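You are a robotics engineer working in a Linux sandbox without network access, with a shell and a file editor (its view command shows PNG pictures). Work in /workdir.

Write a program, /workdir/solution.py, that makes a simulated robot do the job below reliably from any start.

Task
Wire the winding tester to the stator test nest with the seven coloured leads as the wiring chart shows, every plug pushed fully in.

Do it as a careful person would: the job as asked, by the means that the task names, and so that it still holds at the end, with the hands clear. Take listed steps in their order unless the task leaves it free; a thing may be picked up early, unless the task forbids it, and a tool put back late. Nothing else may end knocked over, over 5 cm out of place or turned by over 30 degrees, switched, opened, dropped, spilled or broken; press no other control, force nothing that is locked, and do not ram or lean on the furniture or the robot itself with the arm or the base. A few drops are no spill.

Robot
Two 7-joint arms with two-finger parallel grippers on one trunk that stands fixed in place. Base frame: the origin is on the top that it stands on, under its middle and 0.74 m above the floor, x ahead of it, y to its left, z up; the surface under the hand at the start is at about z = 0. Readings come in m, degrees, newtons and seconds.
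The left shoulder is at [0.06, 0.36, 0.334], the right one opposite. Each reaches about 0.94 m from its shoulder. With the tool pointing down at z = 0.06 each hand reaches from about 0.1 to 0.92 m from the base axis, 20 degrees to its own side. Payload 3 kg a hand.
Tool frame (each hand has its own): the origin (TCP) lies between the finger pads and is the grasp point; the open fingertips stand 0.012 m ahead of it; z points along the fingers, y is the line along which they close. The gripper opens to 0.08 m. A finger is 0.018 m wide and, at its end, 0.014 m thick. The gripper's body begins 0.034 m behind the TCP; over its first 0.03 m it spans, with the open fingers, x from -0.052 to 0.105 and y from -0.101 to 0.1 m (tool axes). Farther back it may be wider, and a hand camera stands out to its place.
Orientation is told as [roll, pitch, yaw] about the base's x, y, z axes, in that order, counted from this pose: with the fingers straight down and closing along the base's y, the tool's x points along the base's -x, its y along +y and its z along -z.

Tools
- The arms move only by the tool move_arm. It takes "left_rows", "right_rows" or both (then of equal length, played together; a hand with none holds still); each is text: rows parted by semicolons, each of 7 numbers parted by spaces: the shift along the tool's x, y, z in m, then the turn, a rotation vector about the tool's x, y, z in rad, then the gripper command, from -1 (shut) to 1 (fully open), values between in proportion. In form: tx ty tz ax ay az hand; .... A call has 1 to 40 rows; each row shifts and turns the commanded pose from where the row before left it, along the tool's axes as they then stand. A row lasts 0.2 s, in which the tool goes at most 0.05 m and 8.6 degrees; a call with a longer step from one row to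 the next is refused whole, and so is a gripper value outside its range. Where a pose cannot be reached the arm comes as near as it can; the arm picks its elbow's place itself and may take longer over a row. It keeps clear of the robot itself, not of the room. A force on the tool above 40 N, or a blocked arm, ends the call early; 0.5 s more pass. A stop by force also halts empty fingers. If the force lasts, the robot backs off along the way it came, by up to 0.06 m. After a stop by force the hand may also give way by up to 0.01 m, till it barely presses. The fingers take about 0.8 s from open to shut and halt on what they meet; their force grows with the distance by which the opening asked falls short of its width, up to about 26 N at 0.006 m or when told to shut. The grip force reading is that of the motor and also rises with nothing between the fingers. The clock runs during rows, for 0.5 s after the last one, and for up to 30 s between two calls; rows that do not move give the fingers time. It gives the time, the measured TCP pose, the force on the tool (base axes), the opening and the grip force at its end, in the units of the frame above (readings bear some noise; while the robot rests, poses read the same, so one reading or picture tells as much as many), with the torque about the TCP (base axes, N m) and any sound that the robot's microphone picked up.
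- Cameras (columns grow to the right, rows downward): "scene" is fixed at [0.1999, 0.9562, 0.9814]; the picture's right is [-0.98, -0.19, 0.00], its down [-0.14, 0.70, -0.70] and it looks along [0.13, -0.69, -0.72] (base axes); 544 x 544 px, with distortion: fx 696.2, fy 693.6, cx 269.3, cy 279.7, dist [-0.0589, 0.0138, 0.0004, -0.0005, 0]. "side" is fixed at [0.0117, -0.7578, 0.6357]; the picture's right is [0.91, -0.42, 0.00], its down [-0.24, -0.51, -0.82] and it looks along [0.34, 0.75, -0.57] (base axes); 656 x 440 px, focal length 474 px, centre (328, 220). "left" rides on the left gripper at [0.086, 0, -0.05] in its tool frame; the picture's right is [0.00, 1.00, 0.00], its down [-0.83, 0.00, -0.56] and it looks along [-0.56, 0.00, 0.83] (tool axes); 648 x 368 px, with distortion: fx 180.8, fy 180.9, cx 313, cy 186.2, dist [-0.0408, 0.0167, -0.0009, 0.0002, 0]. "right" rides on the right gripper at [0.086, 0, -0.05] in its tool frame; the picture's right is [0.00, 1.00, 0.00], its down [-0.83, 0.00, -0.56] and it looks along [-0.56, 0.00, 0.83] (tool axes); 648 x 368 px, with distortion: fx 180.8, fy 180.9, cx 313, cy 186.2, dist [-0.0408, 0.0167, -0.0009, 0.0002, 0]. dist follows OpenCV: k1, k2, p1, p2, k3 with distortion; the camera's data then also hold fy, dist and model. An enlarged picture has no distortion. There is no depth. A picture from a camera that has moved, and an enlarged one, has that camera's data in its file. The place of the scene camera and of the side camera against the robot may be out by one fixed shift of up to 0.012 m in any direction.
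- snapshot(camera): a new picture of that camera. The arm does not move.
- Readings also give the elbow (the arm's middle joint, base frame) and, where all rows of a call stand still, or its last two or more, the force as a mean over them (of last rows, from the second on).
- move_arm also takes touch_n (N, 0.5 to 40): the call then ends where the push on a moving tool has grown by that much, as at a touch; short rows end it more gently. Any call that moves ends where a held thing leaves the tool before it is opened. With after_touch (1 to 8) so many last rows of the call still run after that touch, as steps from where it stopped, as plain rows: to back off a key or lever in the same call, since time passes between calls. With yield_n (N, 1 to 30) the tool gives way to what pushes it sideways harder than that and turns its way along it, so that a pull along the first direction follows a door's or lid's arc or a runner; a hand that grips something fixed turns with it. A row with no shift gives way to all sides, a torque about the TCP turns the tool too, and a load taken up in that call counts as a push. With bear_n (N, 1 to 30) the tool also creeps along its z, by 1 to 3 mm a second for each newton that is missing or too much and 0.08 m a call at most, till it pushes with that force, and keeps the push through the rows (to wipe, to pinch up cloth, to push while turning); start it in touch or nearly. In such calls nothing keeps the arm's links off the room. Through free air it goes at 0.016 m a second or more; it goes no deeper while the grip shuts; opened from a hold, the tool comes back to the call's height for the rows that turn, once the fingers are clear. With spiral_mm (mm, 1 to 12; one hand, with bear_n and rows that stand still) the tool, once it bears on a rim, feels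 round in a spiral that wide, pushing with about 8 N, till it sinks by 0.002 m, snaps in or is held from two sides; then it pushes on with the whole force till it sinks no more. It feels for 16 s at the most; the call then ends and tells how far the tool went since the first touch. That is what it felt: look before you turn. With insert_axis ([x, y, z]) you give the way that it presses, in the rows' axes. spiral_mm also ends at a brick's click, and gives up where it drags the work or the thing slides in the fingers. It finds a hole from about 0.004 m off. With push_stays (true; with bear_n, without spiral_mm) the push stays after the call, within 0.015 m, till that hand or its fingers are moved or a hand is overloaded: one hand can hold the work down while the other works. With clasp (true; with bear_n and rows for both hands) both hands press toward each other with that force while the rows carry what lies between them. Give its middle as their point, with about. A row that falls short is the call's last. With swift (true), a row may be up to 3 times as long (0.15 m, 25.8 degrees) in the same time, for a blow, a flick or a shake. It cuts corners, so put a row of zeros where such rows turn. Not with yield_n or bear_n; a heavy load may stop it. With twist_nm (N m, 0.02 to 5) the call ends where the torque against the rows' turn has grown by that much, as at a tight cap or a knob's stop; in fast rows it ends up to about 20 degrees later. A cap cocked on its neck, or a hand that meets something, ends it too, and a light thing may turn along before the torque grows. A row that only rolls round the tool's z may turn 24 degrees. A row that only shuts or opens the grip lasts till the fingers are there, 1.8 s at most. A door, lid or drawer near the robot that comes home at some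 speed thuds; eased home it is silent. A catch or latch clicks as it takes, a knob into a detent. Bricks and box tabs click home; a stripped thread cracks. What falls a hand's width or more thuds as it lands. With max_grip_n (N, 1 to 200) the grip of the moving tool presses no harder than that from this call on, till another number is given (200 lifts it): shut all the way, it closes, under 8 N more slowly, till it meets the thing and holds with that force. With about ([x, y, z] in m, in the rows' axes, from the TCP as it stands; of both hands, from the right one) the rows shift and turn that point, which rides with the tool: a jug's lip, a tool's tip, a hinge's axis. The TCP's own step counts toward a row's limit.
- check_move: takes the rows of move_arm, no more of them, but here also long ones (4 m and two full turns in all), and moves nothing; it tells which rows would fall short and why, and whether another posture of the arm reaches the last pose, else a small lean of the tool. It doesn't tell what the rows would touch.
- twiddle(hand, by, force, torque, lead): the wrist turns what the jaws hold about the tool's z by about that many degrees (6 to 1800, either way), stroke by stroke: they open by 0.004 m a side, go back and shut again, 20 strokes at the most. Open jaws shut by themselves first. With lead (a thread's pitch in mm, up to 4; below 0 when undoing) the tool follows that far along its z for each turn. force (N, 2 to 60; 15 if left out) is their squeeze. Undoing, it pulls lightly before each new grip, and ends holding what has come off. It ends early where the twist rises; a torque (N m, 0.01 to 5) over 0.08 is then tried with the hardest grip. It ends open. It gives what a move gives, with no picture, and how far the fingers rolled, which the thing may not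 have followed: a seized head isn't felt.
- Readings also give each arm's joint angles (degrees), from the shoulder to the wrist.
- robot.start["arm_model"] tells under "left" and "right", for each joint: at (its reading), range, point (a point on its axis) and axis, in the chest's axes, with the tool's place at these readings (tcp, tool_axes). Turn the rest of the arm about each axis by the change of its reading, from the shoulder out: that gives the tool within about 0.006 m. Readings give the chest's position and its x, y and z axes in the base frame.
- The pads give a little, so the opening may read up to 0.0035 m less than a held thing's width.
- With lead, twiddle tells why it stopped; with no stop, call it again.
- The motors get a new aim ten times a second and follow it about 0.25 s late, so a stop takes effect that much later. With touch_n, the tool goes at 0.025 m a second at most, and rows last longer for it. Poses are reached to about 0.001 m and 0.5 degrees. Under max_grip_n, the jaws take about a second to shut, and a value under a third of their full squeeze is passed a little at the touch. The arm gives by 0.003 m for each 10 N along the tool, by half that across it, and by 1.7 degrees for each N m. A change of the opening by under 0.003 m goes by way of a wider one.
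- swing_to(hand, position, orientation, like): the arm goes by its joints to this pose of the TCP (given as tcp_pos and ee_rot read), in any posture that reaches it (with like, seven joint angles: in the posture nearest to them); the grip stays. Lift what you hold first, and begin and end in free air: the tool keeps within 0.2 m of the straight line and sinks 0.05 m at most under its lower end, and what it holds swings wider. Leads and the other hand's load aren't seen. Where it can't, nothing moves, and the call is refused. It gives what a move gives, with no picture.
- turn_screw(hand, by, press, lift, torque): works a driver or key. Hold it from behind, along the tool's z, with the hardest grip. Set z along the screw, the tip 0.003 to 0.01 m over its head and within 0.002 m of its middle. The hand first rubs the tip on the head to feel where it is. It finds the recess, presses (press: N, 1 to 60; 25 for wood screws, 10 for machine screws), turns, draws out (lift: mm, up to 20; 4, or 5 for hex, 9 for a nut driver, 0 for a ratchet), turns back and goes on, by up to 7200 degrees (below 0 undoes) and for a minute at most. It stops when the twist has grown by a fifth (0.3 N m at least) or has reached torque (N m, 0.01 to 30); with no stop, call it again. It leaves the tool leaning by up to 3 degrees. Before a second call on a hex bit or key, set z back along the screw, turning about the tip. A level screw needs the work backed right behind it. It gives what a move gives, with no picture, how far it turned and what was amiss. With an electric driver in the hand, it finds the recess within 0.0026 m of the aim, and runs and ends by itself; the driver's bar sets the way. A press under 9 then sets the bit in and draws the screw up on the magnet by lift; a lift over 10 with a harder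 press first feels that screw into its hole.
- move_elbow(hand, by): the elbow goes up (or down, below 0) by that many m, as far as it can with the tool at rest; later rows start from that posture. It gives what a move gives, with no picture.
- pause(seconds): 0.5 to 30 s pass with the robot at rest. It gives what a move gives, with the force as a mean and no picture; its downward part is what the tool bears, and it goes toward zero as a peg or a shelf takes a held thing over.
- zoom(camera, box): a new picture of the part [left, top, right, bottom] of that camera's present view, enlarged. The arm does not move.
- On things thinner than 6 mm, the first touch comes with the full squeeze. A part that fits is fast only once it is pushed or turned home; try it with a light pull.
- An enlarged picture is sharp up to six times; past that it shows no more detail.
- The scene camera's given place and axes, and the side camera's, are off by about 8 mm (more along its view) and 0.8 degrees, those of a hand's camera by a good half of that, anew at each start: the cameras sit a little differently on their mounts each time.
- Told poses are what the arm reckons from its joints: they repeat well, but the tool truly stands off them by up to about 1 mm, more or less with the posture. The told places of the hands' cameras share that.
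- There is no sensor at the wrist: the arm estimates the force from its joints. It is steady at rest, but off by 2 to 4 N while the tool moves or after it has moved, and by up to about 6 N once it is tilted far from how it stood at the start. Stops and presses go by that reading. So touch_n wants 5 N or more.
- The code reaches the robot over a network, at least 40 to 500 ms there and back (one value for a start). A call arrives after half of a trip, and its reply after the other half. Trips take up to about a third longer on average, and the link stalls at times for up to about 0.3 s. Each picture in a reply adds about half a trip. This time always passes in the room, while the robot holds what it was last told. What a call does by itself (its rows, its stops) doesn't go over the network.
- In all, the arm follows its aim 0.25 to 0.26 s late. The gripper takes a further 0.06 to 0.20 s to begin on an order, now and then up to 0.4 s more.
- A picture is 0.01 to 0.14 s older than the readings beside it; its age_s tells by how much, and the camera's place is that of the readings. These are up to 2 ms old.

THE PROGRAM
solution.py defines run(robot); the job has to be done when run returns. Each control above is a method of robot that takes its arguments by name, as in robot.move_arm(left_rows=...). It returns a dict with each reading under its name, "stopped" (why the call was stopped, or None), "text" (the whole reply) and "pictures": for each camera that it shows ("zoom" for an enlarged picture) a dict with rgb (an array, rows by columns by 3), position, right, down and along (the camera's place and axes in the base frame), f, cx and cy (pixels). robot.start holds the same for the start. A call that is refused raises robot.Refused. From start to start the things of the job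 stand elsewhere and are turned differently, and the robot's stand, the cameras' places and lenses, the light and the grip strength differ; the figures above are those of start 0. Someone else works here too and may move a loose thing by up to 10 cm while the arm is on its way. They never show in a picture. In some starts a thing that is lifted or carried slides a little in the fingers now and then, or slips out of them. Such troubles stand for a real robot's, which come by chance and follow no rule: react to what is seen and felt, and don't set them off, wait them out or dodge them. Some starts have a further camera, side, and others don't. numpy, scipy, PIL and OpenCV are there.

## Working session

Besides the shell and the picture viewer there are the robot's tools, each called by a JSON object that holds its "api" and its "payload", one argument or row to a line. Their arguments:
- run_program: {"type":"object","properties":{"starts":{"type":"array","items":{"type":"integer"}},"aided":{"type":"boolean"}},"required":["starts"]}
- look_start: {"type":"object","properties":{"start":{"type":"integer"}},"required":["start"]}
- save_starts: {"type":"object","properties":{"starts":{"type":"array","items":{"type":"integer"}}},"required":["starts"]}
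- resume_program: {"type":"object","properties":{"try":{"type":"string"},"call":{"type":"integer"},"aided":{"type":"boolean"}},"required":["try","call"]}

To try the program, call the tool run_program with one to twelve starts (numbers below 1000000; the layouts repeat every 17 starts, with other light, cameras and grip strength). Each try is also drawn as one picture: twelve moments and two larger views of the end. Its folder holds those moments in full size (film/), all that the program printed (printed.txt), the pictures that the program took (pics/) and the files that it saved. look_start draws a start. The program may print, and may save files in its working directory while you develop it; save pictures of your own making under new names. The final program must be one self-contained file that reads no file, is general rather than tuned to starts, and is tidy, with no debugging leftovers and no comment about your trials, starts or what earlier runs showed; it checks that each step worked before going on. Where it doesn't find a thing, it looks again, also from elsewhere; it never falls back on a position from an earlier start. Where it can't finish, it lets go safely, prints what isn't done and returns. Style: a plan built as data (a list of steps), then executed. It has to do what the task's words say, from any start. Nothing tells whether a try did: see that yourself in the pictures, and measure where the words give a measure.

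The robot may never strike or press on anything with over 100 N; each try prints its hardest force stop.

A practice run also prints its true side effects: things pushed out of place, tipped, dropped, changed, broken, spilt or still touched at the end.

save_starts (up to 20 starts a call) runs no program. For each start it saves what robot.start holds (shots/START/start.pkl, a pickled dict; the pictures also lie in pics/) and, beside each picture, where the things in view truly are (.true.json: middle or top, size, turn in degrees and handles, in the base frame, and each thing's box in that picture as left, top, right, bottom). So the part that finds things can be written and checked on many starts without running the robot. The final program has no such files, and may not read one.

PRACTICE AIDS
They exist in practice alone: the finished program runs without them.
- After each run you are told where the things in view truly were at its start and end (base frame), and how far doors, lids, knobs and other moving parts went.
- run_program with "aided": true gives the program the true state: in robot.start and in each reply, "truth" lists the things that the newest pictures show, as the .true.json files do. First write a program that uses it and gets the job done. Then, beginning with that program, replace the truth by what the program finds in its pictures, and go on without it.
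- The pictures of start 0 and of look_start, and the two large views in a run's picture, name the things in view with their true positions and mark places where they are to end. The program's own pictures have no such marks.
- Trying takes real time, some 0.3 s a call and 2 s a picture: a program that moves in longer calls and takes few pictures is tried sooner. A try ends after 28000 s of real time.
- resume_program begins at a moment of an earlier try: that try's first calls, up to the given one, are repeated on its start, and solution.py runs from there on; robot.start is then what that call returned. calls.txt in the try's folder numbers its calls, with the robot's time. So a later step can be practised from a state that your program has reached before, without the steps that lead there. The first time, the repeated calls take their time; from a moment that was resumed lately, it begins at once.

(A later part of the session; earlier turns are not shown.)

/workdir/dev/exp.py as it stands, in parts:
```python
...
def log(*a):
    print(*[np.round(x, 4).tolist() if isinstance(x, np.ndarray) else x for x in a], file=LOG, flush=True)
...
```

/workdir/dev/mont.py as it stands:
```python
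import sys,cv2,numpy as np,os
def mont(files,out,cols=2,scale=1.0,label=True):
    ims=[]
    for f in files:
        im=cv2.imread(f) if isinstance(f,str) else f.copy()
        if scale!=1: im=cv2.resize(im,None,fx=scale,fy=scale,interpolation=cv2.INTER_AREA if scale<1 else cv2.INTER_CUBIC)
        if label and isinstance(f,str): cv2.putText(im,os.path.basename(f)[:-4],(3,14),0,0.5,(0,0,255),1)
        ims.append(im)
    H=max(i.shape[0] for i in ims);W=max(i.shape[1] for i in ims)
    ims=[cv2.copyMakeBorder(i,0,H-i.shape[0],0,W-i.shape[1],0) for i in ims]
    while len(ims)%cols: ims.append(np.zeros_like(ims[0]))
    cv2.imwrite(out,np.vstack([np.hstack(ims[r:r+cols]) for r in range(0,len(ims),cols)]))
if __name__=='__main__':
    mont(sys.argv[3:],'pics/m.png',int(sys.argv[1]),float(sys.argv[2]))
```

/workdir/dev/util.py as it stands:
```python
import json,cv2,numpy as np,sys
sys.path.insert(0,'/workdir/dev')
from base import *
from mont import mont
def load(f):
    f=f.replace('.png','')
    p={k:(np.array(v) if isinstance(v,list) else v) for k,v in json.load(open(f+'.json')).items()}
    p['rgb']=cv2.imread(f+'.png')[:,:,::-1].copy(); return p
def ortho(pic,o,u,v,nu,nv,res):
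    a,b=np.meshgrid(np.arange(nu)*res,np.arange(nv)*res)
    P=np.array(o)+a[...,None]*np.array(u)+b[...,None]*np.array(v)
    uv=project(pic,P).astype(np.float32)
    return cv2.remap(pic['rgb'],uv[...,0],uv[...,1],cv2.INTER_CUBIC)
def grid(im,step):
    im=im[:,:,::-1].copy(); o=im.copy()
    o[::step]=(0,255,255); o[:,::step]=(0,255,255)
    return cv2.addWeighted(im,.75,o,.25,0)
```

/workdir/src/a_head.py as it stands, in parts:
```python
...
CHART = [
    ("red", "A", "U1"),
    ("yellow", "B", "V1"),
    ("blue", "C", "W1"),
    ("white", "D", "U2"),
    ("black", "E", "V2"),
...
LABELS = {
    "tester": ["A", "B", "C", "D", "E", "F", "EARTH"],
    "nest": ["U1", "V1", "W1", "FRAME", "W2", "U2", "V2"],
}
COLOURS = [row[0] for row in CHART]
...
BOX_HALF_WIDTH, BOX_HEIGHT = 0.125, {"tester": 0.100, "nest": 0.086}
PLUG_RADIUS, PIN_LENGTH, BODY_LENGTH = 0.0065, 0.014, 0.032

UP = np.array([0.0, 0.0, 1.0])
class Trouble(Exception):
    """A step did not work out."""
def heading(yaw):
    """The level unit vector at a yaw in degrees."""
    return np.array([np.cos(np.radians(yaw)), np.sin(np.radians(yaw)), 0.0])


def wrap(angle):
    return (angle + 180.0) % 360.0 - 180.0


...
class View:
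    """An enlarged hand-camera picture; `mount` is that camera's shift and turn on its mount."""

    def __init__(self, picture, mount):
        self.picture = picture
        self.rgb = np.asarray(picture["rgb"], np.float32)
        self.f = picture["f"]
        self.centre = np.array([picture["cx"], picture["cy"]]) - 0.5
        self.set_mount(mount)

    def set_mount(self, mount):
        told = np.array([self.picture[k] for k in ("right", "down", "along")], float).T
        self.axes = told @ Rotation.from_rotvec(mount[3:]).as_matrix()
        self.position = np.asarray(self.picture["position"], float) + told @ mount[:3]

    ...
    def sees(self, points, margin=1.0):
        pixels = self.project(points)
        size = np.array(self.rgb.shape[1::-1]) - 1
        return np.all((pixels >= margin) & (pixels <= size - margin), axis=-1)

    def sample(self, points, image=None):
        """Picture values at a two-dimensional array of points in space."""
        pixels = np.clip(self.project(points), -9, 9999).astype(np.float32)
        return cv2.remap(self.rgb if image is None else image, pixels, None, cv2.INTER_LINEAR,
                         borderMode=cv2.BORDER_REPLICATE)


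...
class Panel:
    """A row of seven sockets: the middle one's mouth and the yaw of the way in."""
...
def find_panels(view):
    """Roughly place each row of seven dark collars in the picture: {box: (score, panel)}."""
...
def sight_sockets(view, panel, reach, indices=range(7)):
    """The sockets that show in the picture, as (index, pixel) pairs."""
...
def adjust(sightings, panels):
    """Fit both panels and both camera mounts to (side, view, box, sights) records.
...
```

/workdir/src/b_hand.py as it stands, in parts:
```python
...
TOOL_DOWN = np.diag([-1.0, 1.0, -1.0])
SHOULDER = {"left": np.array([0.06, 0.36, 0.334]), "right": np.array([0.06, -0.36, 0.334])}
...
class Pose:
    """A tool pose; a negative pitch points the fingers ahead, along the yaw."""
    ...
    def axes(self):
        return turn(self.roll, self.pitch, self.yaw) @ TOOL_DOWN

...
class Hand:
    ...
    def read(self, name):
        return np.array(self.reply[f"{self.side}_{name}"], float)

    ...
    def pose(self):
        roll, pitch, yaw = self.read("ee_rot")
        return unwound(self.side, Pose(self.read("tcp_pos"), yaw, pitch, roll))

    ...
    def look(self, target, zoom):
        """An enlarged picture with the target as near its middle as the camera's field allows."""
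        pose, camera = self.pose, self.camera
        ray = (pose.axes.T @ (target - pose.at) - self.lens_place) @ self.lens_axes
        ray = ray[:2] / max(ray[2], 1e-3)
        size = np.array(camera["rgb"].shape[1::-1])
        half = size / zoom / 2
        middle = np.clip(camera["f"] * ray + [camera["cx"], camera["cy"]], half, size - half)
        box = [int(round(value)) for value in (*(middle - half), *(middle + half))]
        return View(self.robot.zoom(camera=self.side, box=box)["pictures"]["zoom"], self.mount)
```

View /workdir/pics/m.png

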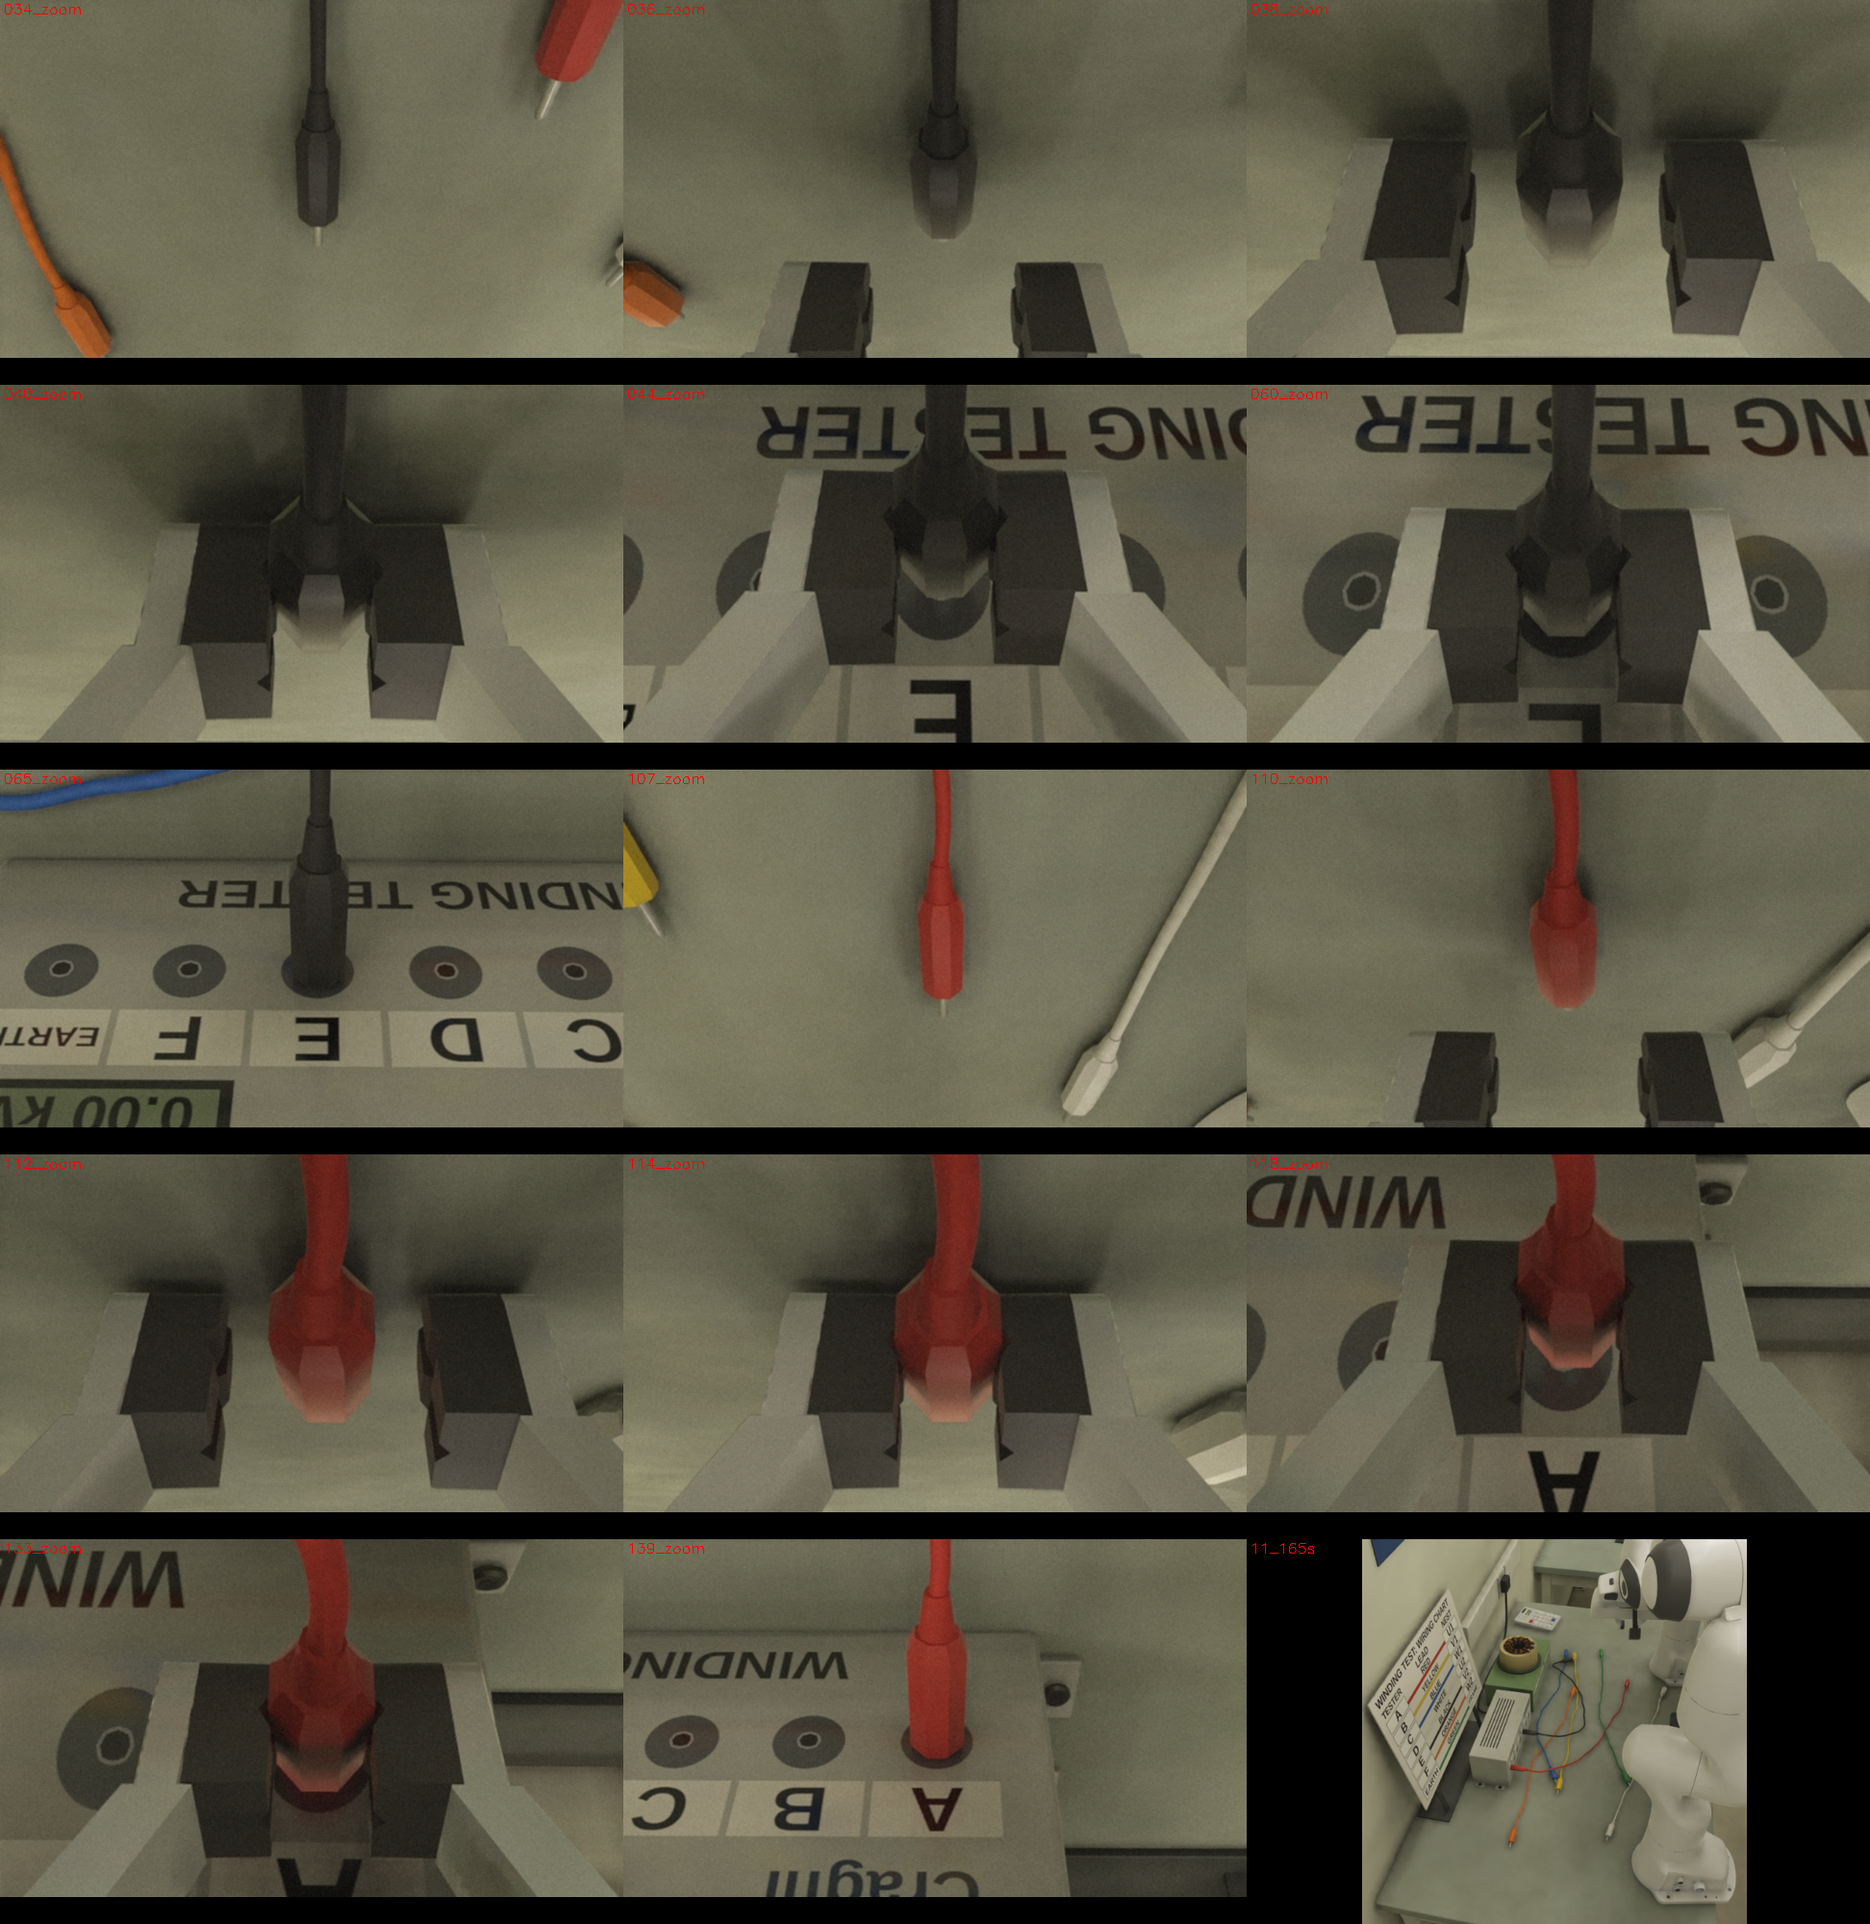

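```bash
cd /workdir; cat > /tmp/b.py <<'EOF'
import sys,glob,time; sys.path.insert(0,'/workdir/dev')
from util import *
import util
np.set_printoptions(precision=3,suppress=True,linewidth=200)
def ray(p,u,v):
    d=p['along']+(u-p['cx'])/p['f']*p['right']+(v-p['cy'])/p['f']*p['down']; return p['position'],d/np.linalg.norm(d)
def tri(*rs):
    A=sum(np.eye(3)-np.outer(d,d) for o,d in rs); b=sum((np.eye(3)-np.outer(d,d))@o for o,d in rs); return np.linalg.solve(A,b)
S=lambda s,c: load(f'shots/{s}/pics/000_{c}')
print('bracket ring',tri(ray(S(0,'side'),97,249),ray(S(1,'side'),1208-656,232),ray(S(8,'side'),1896-1312,1122-880)))
print('bracket tip',tri(ray(S(0,'side'),80,262),ray(S(1,'side'),1226-656,242)))
print('bracket other',tri(ray(S(0,'scene'),437,262),ray(S(2,'side'),1659-1312,314)))
print('stator top',tri(ray(S(0,'side'),447,213),ray(S(0,'scene'),222,152)))
print('chart bottom',tri(ray(S(0,'side'),430,187),ray(S(0,'left'),195,160)),tri(ray(S(0,'scene'),92,383),ray(S(0,'left'),432,160)))
EOF
python3 /tmp/b.py
cat > /tmp/c.py <<'EOF'
import sys,glob,time; sys.path.insert(0,'/workdir/dev')
from util import *
ims=[]
p=load('runs/003_start0/pics/019_left'); ims.append(grid(ortho(p,[-0.2,0.05,0.3],[1,0,0],[0,0,-1],450,330,0.001),50)[:, :])
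p=load('shots/6/pics/000_scene'); ims.append(grid(ortho(p,[0.7,0.0,0.3],[-1,0,0],[0,0,-1],900,330,0.001),50))
p=load('shots/4/pics/000_side'); ims.append(grid(ortho(p,[-0.2,-0.19,0.3],[1,0,0],[0,0,-1],900,330,0.001),50))
p=load('shots/11/pics/000_scene'); ims.append(grid(ortho(p,[-0.2,0.0,0.3],[1,0,0],[0,0,-1],900,330,0.001),50))
mont(ims,'pics/m.png',2)
EOF
python3 /tmp/c.py
```

```text
bracket ring [-0.077  0.007  0.123]
bracket tip [-0.116  0.008  0.106]
bracket other [ 0.074 -0.003  0.089]
stator top [ 0.52  -0.181  0.147]
chart bottom [ 0.588 -0.028  0.1  ] [0.588 0.381 0.094]
```

View /workdir/pics/m.png

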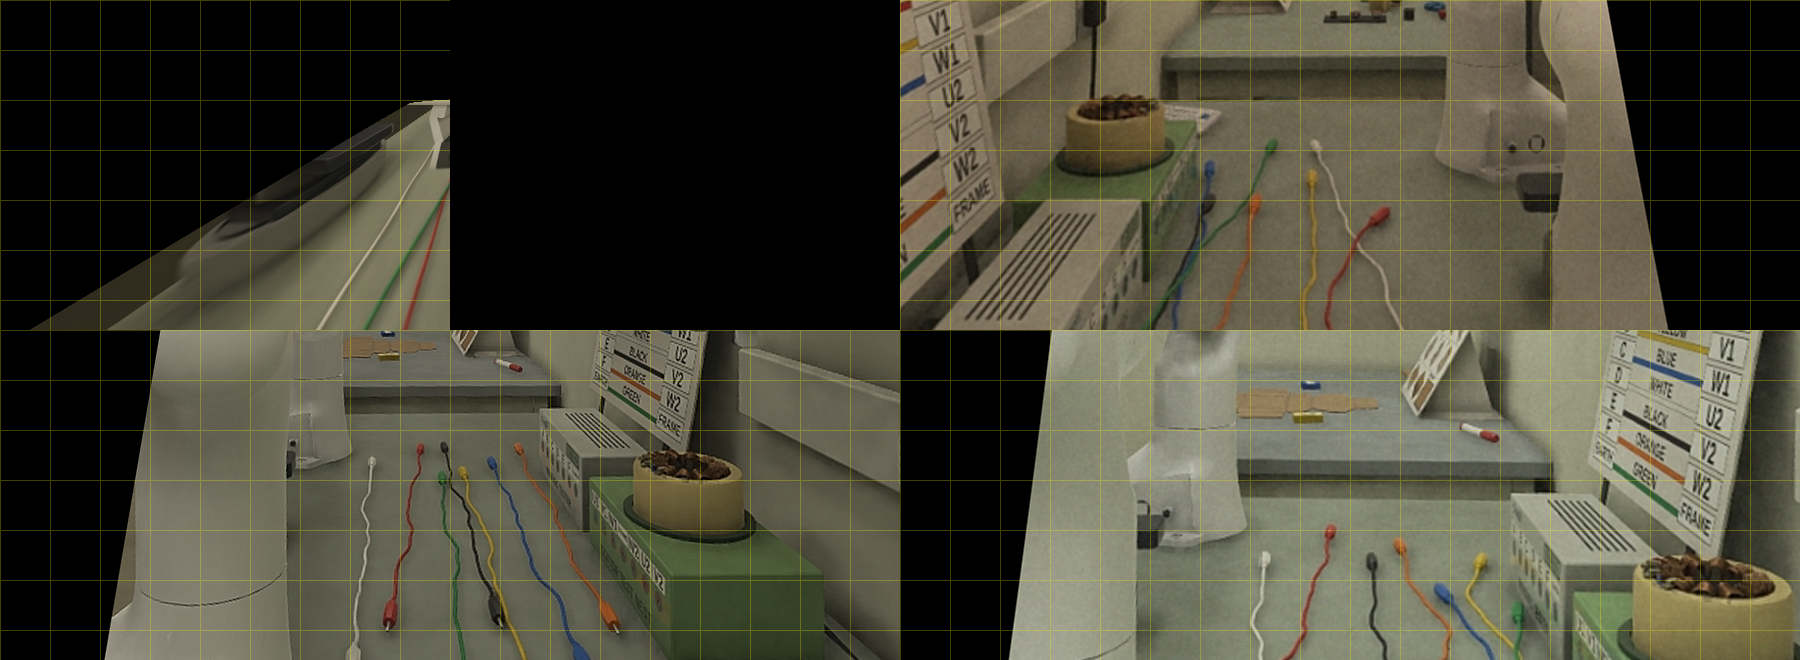

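```bash
cd /workdir; cat > src/c_map.py <<'EOF'


# ---------------------------------------------------------------- the leads on the bench

@dataclass
class Plug:
    """A plug: the middle of the face that the pin stands on, and the way the pin points."""
    colour: str
    face: np.ndarray
    yaw: float
    score: float = 1.0

    def point(self, ahead):
        return self.face + ahead * heading(self.yaw)


def lead_colours(rgb, bench):
    """How surely each pixel shows each lead colour (0 to 1), judged against the bare bench."""
    logs = np.log(rgb + 6) - np.log(bench + 6)
    light = logs.mean(-1)
    warm, green = logs[..., 0] - logs[..., 2], logs[..., 1] - (logs[..., 0] + logs[..., 2]) / 2
    chroma, hue = np.hypot(warm, 1.15 * green), np.degrees(np.arctan2(1.15 * green, warm))

    def ramp(value, low, high):
        return np.clip((value - low) / (high - low), 0, 1)

    hues = {"red": (-75, -14), "orange": (-14, 13), "yellow": (13, 60), "green": (70, 155), "blue": (158, 225)}
    shares = {name: ramp(chroma, 0.2, 0.5) * ((hue - low) % 360 < high - low) for name, (low, high) in hues.items()}
    plain = ramp(chroma, 0.45, 0.3)
    shares["white"] = ramp(light, 0.08, 0.26) * plain
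    shares["black"] = ramp(-light - 0.8 * warm, 0.32, 0.6) * plain
    return {name: share.astype(np.float32) for name, share in shares.items()}


class Map:
    """A patch of the bench as seen from above, put together from hand-camera pictures."""

    def __init__(self, views, room, low, high, step):
        self.low, self.step = np.array(low[:2], float), step
        xs, ys = (np.arange(low[k], high[k], step) for k in (0, 1))
        self.grid = np.stack([*np.meshgrid(xs, ys, indexing="ij"), np.full((len(xs), len(ys)), PLUG_RADIUS)], -1)
        self.rgb = np.zeros(self.grid.shape, np.float32)
        nearest = np.full(self.grid.shape[:2], np.inf)
        bare = room.bare_bench(self.grid)
        for view in views:
            distance = np.linalg.norm(self.grid - view.position, axis=-1)
            better = bare & view.sees(self.grid) & ~view.behind_hand(self.grid) & (distance < nearest)
            self.rgb[better], nearest[better] = view.sample(self.grid)[better], distance[better]
        self.seen = np.isfinite(nearest)
        if self.seen.mean() < 0.05:
            raise Trouble("the camera does not show the bench")
        self.shares = {name: share * self.seen for name, share in lead_colours(self.rgb, self.bench()).items()}
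        self.clutter = np.max(list(self.shares.values()), axis=0)

    def bench(self):
        """The colour of the bare bench at each place, shadows included."""
        stride = max(1, round(0.003 / self.step))
        rgb, seen = self.rgb[::stride, ::stride], self.seen[::stride, ::stride]
        usual = np.median(rgb[seen], axis=0)
        tint = np.log(rgb + 6) - np.log(usual + 6)
        use = seen & (np.ptp(tint, axis=-1) < 0.2)
        for _ in range(2):
            nearest = ndimage.distance_transform_edt(~use, return_distances=False, return_indices=True)
            smooth = cv2.medianBlur(np.clip(rgb[tuple(nearest)], 0, 255).astype(np.uint8), 15).astype(np.float32)
            use = use & (abs(np.log((rgb + 6) / (smooth + 6)).mean(-1)) < 0.12)
        return cv2.resize(cv2.blur(smooth, (3, 3)), self.seen.shape[::-1])

    def at(self, image, points):
        cells = np.moveaxis((np.asarray(points)[..., :2] - self.low) / self.step, -1, 0)
        return ndimage.map_coordinates(image, cells, order=1)

    def patch(self, image, places, yaws, ahead, aside):
        """Values on a grid laid at each place and yaw: an array [pose, ahead, aside]."""
        cos, sin = (f(np.radians(yaws))[:, None, None] for f in (np.cos, np.sin))
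        ahead, aside = np.asarray(ahead)[:, None], np.asarray(aside)[None, :]
        offsets = np.stack([ahead * cos - aside * sin, ahead * sin + aside * cos], -1)
        return self.at(image, np.asarray(places)[:, None, None, :2] + offsets)

    def plug_scores(self, colour, middles, yaws):
        """How like a plug the map looks about the middles of plug bodies with these yaws."""
        own = self.shares[colour]
        covered = np.maximum(own, 0.45 * self.clutter)

        def mean(image, ahead, aside):
            return self.patch(image, middles, yaws, np.array(ahead) / 1000, np.array(aside) / 1000).mean((1, 2))

        along = range(-14, 15, 4)
        body = np.minimum(mean(covered, along, [-4.5, -2.5]), mean(covered, along, [2.5, 4.5]))
        return (body * np.minimum(1, 2 * mean(own, along, [-3, 0, 3]))
                - 0.5 * mean(own, along, [-10.5, -9, 9, 10.5])
                - 0.5 * mean(own, [19.5, 22, 25, 32, 36, 40], [-4, -2.5, 2.5, 4])
                + 0.2 * (mean(covered, [13, 15], [-4, 0, 4]) - mean(own, [17.5, 19], [-4, 4]) - 1)
                + 0.4 * (mean(covered, [-20, -23, -26, -29, -32, -36], [-1, 0, 1]) - 1))

    def plugs(self, colour, most):
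        """The likeliest plugs of a colour, the best first."""
        width = int(0.009 / self.step) | 1
        solid = cv2.blur(self.shares[colour], (width, width))
        stride = max(1, round(0.003 / self.step))
        places = self.grid[::stride, ::stride][solid[::stride, ::stride] > 0.6]
        places = places[np.argsort(-self.at(solid, places))[:1200]]
        if not len(places):
            return []
        yaws = np.arange(0, 360, 12.0)
        places, yaws = np.repeat(places, len(yaws), 0), np.tile(yaws, len(places))
        scores, found = self.plug_scores(colour, places, yaws), []
        while len(found) < most and scores.max() > 0.25:
            place, yaw = places[scores.argmax()], yaws[scores.argmax()]
            for scale in (1.0, 0.5, 0.25):
                dx, dy, da = (a.ravel() * scale for a in np.mgrid[-2:3, -2:3, -2:3])
                near, turns = place + np.stack([dx, dy, 0 * dx], 1) * 0.0012, yaw + 3 * da
                fine = self.plug_scores(colour, near, turns)
                weight = np.exp((fine - fine.max()) / 0.01)
                place, yaw = weight @ near / weight.sum(), weight @ turns / weight.sum()
            found.append(Plug(colour, place + BODY_LENGTH / 2 * heading(yaw), wrap(yaw), float(fine.max())))
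            scores[np.linalg.norm(places - place, axis=1) < 0.016] = -1
        return [plug for plug in found if plug.score > 0.4]

    def trace(self, plug, step=0.008):
        """The cable's course from a plug on, as points `step` apart, for as far as it shows."""
        own = cv2.dilate(self.shares[plug.colour], np.ones((3, 3), np.uint8))
        worth = np.maximum(own, 0.4 * self.clutter) - 0.5
        turns = np.array([-30, -20, -12, -6, 0, 6, 12, 20, 30.0])
        paths, yaws, sums = plug.point(-0.044)[None, None, :2], np.array([plug.yaw + 180]), np.zeros(1)
        best, best_sum = paths[0], 0.0
        for _ in range(int(CABLE_LENGTH / step)):
            yaws = (yaws[:, None] + turns).ravel()
            paths, way = np.repeat(paths, len(turns), 0), step * np.stack([f(np.radians(yaws)) for f in (np.cos, np.sin)], 1)
            gain = sum(self.at(worth, paths[:, -1] + share * way) for share in (0.33, 0.67, 1)) / 3
            sums = (sums[:, None] - 0.2 * (turns / 30) ** 2).ravel() + gain
            paths = np.concatenate([paths, (paths[:, -1] + way)[:, None]], 1)
            order = np.argsort(-sums)
            cells = np.rint(np.c_[paths[order, -1] / 0.002, yaws[order] / 15])
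            keep = order[np.sort(np.unique(cells, axis=0, return_index=True)[1])[:60]]
            paths, yaws, sums = paths[keep], yaws[keep], sums[keep]
            if sums[0] > best_sum:
                best, best_sum = paths[0], sums[0]
            elif sums[0] < best_sum - 3:
                break
        return np.c_[best, np.zeros(len(best))]
EOF
cat > src/d_room.py <<'EOF'


# ---------------------------------------------------------------- what the hands must keep clear of

def box_points(xs, ys, zs, spacing=0.012):
    """Points on the faces of a box."""
    spans = [np.linspace(low, high, int((high - low) / spacing) + 2) for low, high in (xs, ys, zs)]
    points = np.stack(np.meshgrid(*spans), -1).reshape(-1, 3)
    return points[((points == points.min(0)) | (points == points.max(0))).any(1)]


# The hand in its tool's axes: palm, the block before it, camera, wrist and (nearly shut) fingers.
HAND_POINTS = np.concatenate([
    box_points((-0.021, 0.021), (-0.103, 0.103), (-0.110, -0.034)),
    box_points((-0.052, -0.028), (-0.019, 0.019), (-0.085, -0.045)),
    box_points((0.078, 0.110), (-0.016, 0.016), (-0.087, -0.052)),
    box_points((-0.044, 0.044), (-0.09, 0.09), (-0.17, -0.115), 0.03),
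    box_points((-0.009, 0.009), (-0.026, 0.026), (-0.034, 0.012)),
])


class Room:
    """The two boxes, the plugs that are in, and the robot's own feet."""

    def __init__(self, panels):
        self.panels = panels
        self.filled = {}
        self.middle = (panels["tester"].middle + panels["nest"].middle) / 2 * [1, 1, 0]
        self.front = Panel(self.middle, (panels["tester"].yaw + panels["nest"].yaw) / 2)

    def socket(self, colour, box):
        row = CHART[COLOURS.index(colour)]
        return self.panels[box].socket(LABELS[box].index(row[1 if box == "tester" else 2]))

    @staticmethod
    def local(panel, points):
        """Points as (depth behind the panel, way to the left of its middle, height)."""
        return (points - panel.middle * [1, 1, 0]) @ np.array([panel.inward, panel.left, UP]).T

    def bare_bench(self, points):
        """Where a lead may show: not on the boxes, the things beside them or the robot's feet."""
        depth, aside, _ = np.moveaxis(self.local(self.front, points), -1, 0)
        x, y = points[..., 0], abs(points[..., 1])
        boxes = (depth > -0.003) & (abs(aside) < 0.275 + 1.2 * depth)
        feet = (np.hypot(x - 0.055, y - 0.36) < 0.088) | ((x < 0.08) & (y > 0.27)) | ((x < 0.05) & (y < 0.08))
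        return ~(boxes | feet) & (depth < 0.09)

    def distance(self, points):
        """From each point to the nearest obstacle other than the bench top."""
        def to_box(local, middle, half):
            return np.linalg.norm(np.maximum(abs(local - middle) - half, 0), axis=-1)

        def to_post(local, x, y, radius, top):
            return np.hypot(np.maximum(np.hypot(local[..., 0] - x, local[..., 1] - y) - radius, 0),
                            np.maximum(local[..., 2] - top, 0))

        found = [to_box(points, [-0.06, 0, 0], [0.145, 0.035, 0.13]), to_post(points, -0.03, 0, 0.06, 2.0),
                 np.maximum(0.125 - self.local(self.front, points)[..., 0], 0)]
        found += [to_post(points, *shoulder[:2], 0.083, 0.42) for shoulder in SHOULDER.values()]
        for box, panel in self.panels.items():
            local = self.local(panel, points)
            found.append(to_box(local, [0.08, 0, 0], [0.08, BOX_HALF_WIDTH, BOX_HEIGHT[box]]))
            if box == "nest":
                found.append(to_post(local, 0.075, 0, 0.056, 0.152))
            for colour in (colour for colour, where in self.filled if where == box):
                socket = self.local(panel, self.socket(colour, box))
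                found.append(to_box(local, socket - [0.024, 0, 0], [0.024, 0.0065, 0.0065]))
        return np.min(found, axis=0)

    def clearance(self, *poses):
        """The hand's least distance from an obstacle in each pose."""
        return self.distance(np.array([pose.at + HAND_POINTS @ pose.axes.T for pose in poses])).min(1)
EOF
python3 - <<'EOF'
s=open('src/a_head.py').read()
s=s.replace('''PLUG_RADIUS, PIN_LENGTH, BODY_LENGTH = 0.0065, 0.014, 0.032
''','''PLUG_RADIUS, PIN_LENGTH, BODY_LENGTH, CABLE_LENGTH = 0.0065, 0.014, 0.032, 0.48
''')
s=s.replace('''    def __init__(self, picture, mount):
        self.picture = picture
''','''    def __init__(self, picture, mount, tool, opening):
        self.picture, self.tool, self.opening = picture, tool, opening
''')
s=s.replace('''    def sample(self, points, image=None):''','''    def behind_hand(self, points):
        """Whether the camera's own fingers or palm may hide the points."""
        eye, ray = (self.position - self.tool.at) @ self.tool.axes, (points - self.position) @ self.tool.axes
        _, y, z = np.moveaxis(eye + ray * ((0.009 - eye[0]) / np.minimum(ray[..., :1], -1e-6)), -1, 0)
        aside = abs(y) - self.opening / 2
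        return (z < -0.026) | ((z < 0.0145) & (aside > -0.002 - 0.1 * self.opening) & (aside < 0.018 - np.minimum(z, 0)))

    def sample(self, points, image=None):''')
open('src/a_head.py','w').write(s)
s=open('src/b_hand.py').read()
s=s.replace('''["pictures"]["zoom"], self.mount)''','''["pictures"]["zoom"], self.mount, pose,
                    float(self.read("width")))''')
open('src/b_hand.py','w').write(s)
EOF
cat > dev/off.py <<'EOF'
import sys,glob,time,json,pickle; sys.path.insert(0,'/workdir/dev')
from util import load,mont
for _f in sorted(glob.glob('/workdir/src/*.py')): exec(compile(open(_f).read(),_f,'exec'))
np.set_printoptions(precision=4,suppress=True,linewidth=200)
def toolof(p):
    cam=np.array([p['right'],p['down'],p['along']]).T
    M=np.array([[0,1,0],[-0.8266,0,-0.5629],[-0.5629,0,0.8266]]).T
    R=cam@M.T; r,pi,y=Rotation.from_matrix(R@TOOL_DOWN).as_euler('xyz',degrees=True)
    return Pose(p['position']-R@[0.086,0,-0.05],y,pi,r)
def view(f,mount=np.zeros(6),opening=0.08):
    p=load(f); return View(p,mount,toolof(p),opening)
BGR={'red':(0,0,255),'yellow':(0,255,255),'blue':(255,80,0),'white':(255,255,255),'black':(255,0,255),'orange':(0,140,255),'green':(0,255,0)}
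def draw(m,plugs,traces=(),classes=False,k=1):
    im=np.clip(m.rgb[:,:,::-1]*1.3,0,255).astype(np.uint8).copy()
    if classes:
        im=np.full_like(im,60)*m.seen[...,None].astype(np.uint8)
        for c,s in m.shares.items(): im=(im*(1-s[...,None])+s[...,None]*np.array(BGR[c])).astype(np.uint8)
    if k!=1: im=cv2.resize(im,None,fx=k,fy=k)
    px=lambda p: tuple(int(round(x)) for x in (((p[:2]-m.low)/m.step+.5)*k-.5)[::-1])
    for t in traces:
        for p in t: cv2.circle(im,px(p),1,(255,255,0),-1)
    for p in plugs:
        l=heading(p.yaw+90)*0.009
        cv2.polylines(im,[np.array([px(p.face+l),px(p.point(0.014)),px(p.face-l),px(p.point(-0.032)-l),px(p.point(-0.032)+l)])],True,BGR[p.colour],1)
    return im[::-1,::-1].copy()
EOF
cat > /tmp/a.py <<'EOF'
exec(open('/workdir/dev/off.py').read())
import os
cal=pickle.load(open('/tmp/cal.pkl','rb')) if os.path.exists('/tmp/cal.pkl') else {}
ims=[]
for s in [0,1,2,3,5,6,9,10,11,13,14,16]:
    fs=sorted(glob.glob(f'runs/005_start{s}/pics/*zoom.png'))
    vs=[view(f) for f in fs]
    if s not in cal:
        F=[find_panels(v) for v in vs[:4]]
        P={b:max((f[b] for f in F if b in f),key=lambda x:x[0])[1] for b in LABELS}
        S=[(('left','right')[i%2],v,b,sight_sockets(v,P[b],0.012)) for i,v in enumerate(vs) for b in P]
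        P,M,e=adjust([x for x in S if x[3]],P); cal[s]=({b:(p.middle,p.yaw) for b,p in P.items()},M)
    P,M=cal[s]; room=Room({b:Panel(*p) for b,p in P.items()})
    vs[0].set_mount(M['left']); vs[1].set_mount(M['right'])
    t=time.time()
    m=Map(vs[:2],room,[0.03,room.middle[1]-0.56],[0.54,room.middle[1]+0.56],0.001); t1=time.time()
    pl=[p for c in COLOURS for p in m.plugs(c,3)]; t2=time.time()
    tr=[m.trace(p) for p in pl]
    T=[t for t in json.load(open(f'shots/{s}/pics/000_left.true.json'))['things'] if 'plug' in t['name']]
    err=[min([np.linalg.norm((p.point(-0.015)-t['centre'])[:2]) for p in pl if p.colour in t['name']]+[1]) for t in T]
    print(s,'%.1f %.1f %.1f'%(t1-t,t2-t1,time.time()-t2),' '.join('%s%.2f/%d'%(p.colour[:3],p.score,len(r)) for p,r in zip(pl,tr)),np.round(np.array(err)*1000).astype(int))
    if s in (5,6,11): ims+=[draw(m,pl,tr),draw(m,[],classes=True)]
pickle.dump(cal,open('/tmp/cal.pkl','wb'))
mont(ims,'pics/m.png',2,0.88)
EOF
python3 /tmp/a.py
```

```text
0 0.3 0.3 0.4 red1.00/61 red1.00/61 red0.50/2 yel1.00/61 yel0.98/61 yel0.44/2 blu0.99/61 blu0.99/61 blu0.48/2 whi0.98/61 whi0.96/61 bla0.95/61 bla0.93/61 ora1.00/61 ora0.98/61 ora0.47/1 gre0.80/61 gre0.86/61 [1 4 2 3 2 2 1 1 1 3]
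1 0.3 0.3 0.4 red1.00/61 red1.00/61 red0.47/2 yel0.96/61 yel0.97/61 yel0.46/2 blu0.99/61 blu1.00/61 blu0.50/1 whi0.99/61 whi0.99/61 whi0.54/3 bla0.94/61 bla0.91/61 ora0.99/61 ora0.99/61 gre0.97/61 gre0.87/61 [2 3 3 2 1 2 3 2 2 1]
2 0.2 0.3 0.4 red1.00/61 red1.00/61 red0.47/2 yel1.00/61 yel0.99/61 yel0.50/2 blu0.99/61 blu0.99/61 blu0.42/2 whi1.00/61 whi0.94/61 whi0.46/61 bla0.85/61 bla0.90/61 ora0.99/61 ora0.99/61 ora0.48/2 gre0.86/61 gre0.89/61 [2 2 3 1 2 1 3 1 2 2]
3 0.2 0.3 0.4 red1.00/61 red1.00/61 red0.49/2 yel1.00/61 yel0.99/61 yel0.46/2 blu0.99/61 blu1.00/61 blu0.47/2 whi1.00/61 whi0.98/61 whi0.46/3 bla0.91/61 bla0.91/61 ora1.00/61 ora0.99/61 ora0.50/1 gre0.92/61 gre0.86/61 [3 1 3 0 1 1 2 1 2 1]
5 0.2 0.3 0.4 red0.99/61 red1.00/61 red0.47/2 yel0.99/61 yel0.96/61 yel0.52/2 blu0.99/61 blu0.99/61 blu0.53/2 whi0.98/61 whi0.99/61 whi0.44/61 bla0.93/61 bla0.72/61 ora0.99/61 ora0.94/61 ora0.50/2 gre0.86/50 gre0.80/61 gre0.46/2 [2 3 2 1 0 3 1 2 1 3]
6 0.2 0.3 0.4 red1.00/61 red1.00/61 red0.48/2 yel1.00/61 yel0.99/61 yel0.48/1 blu0.99/61 blu0.99/61 blu0.48/2 whi0.99/61 whi0.93/61 whi0.44/5 bla0.91/61 bla0.62/61 bla0.52/1 ora1.00/61 ora0.99/61 ora0.48/2 gre0.85/61 gre0.85/61 gre0.47/1 [2 2 4 2 1 2 3 3 3 1]
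9 0.3 0.3 0.4 red1.00/61 red1.00/61 red0.58/2 yel0.99/61 yel1.00/61 yel0.48/1 blu0.99/61 blu0.99/61 blu0.57/2 whi0.98/61 whi0.86/61 bla0.93/61 bla0.92/61 ora0.93/61 ora0.98/61 ora0.51/2 gre0.94/61 gre0.88/61 [0 2 2 2 0 1 2 1 2 2]
10 0.2 0.3 0.4 red0.99/61 red1.00/61 red0.53/2 yel0.99/61 yel0.99/61 yel0.47/2 blu0.99/61 blu0.99/61 blu0.43/2 whi0.98/61 whi0.97/61 whi0.64/9 bla0.98/61 bla0.70/61 bla0.56/2 ora0.99/61 ora0.99/61 ora0.54/2 gre0.93/61 gre0.73/61 [ 2 11  1  7  3 10  0  4  1  6]
11 0.2 0.3 0.4 red0.99/61 red1.00/61 red0.57/2 yel0.94/61 yel0.94/61 yel0.48/2 blu0.98/61 blu0.99/61 blu0.46/2 whi0.97/61 whi0.99/61 bla0.93/61 bla0.90/61 ora1.00/61 ora1.00/61 gre0.89/61 gre0.73/61 gre0.48/2 [3 2 5 2 1 3 3 2 5 2]
13 0.2 0.3 0.4 red0.99/61 red0.97/61 red0.52/1 yel1.00/61 yel0.99/61 yel0.50/2 blu0.99/61 blu1.00/61 blu0.49/2 whi0.99/61 whi0.98/61 bla0.98/61 bla0.51/2 ora0.97/61 ora0.98/61 ora0.50/2 gre0.91/61 gre0.81/61 [  6   6   5   5   4   7 520   4   6   5]
14 0.2 0.3 0.4 red0.99/61 red0.99/61 red0.53/2 yel0.99/61 yel0.98/61 yel0.56/2 blu0.99/61 blu0.99/61 blu0.47/2 whi0.98/61 whi0.97/61 whi0.45/3 bla0.93/61 bla0.95/61 bla0.50/2 ora0.99/61 ora0.99/61 ora0.50/2 gre0.85/61 gre0.82/61 [1 1 2 1 1 2 2 1 1 1]
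16 0.2 0.3 0.4 red1.00/61 red1.00/61 red0.45/2 yel0.99/61 yel0.99/61 yel0.56/2 blu1.00/61 blu0.99/61 blu0.47/2 whi1.00/61 whi0.99/61 whi0.54/3 bla0.96/61 bla0.64/61 ora0.99/61 ora0.99/61 ora0.55/2 gre0.92/61 gre0.84/61 [2 2 1 2 2 2 0 1 1 4]
```

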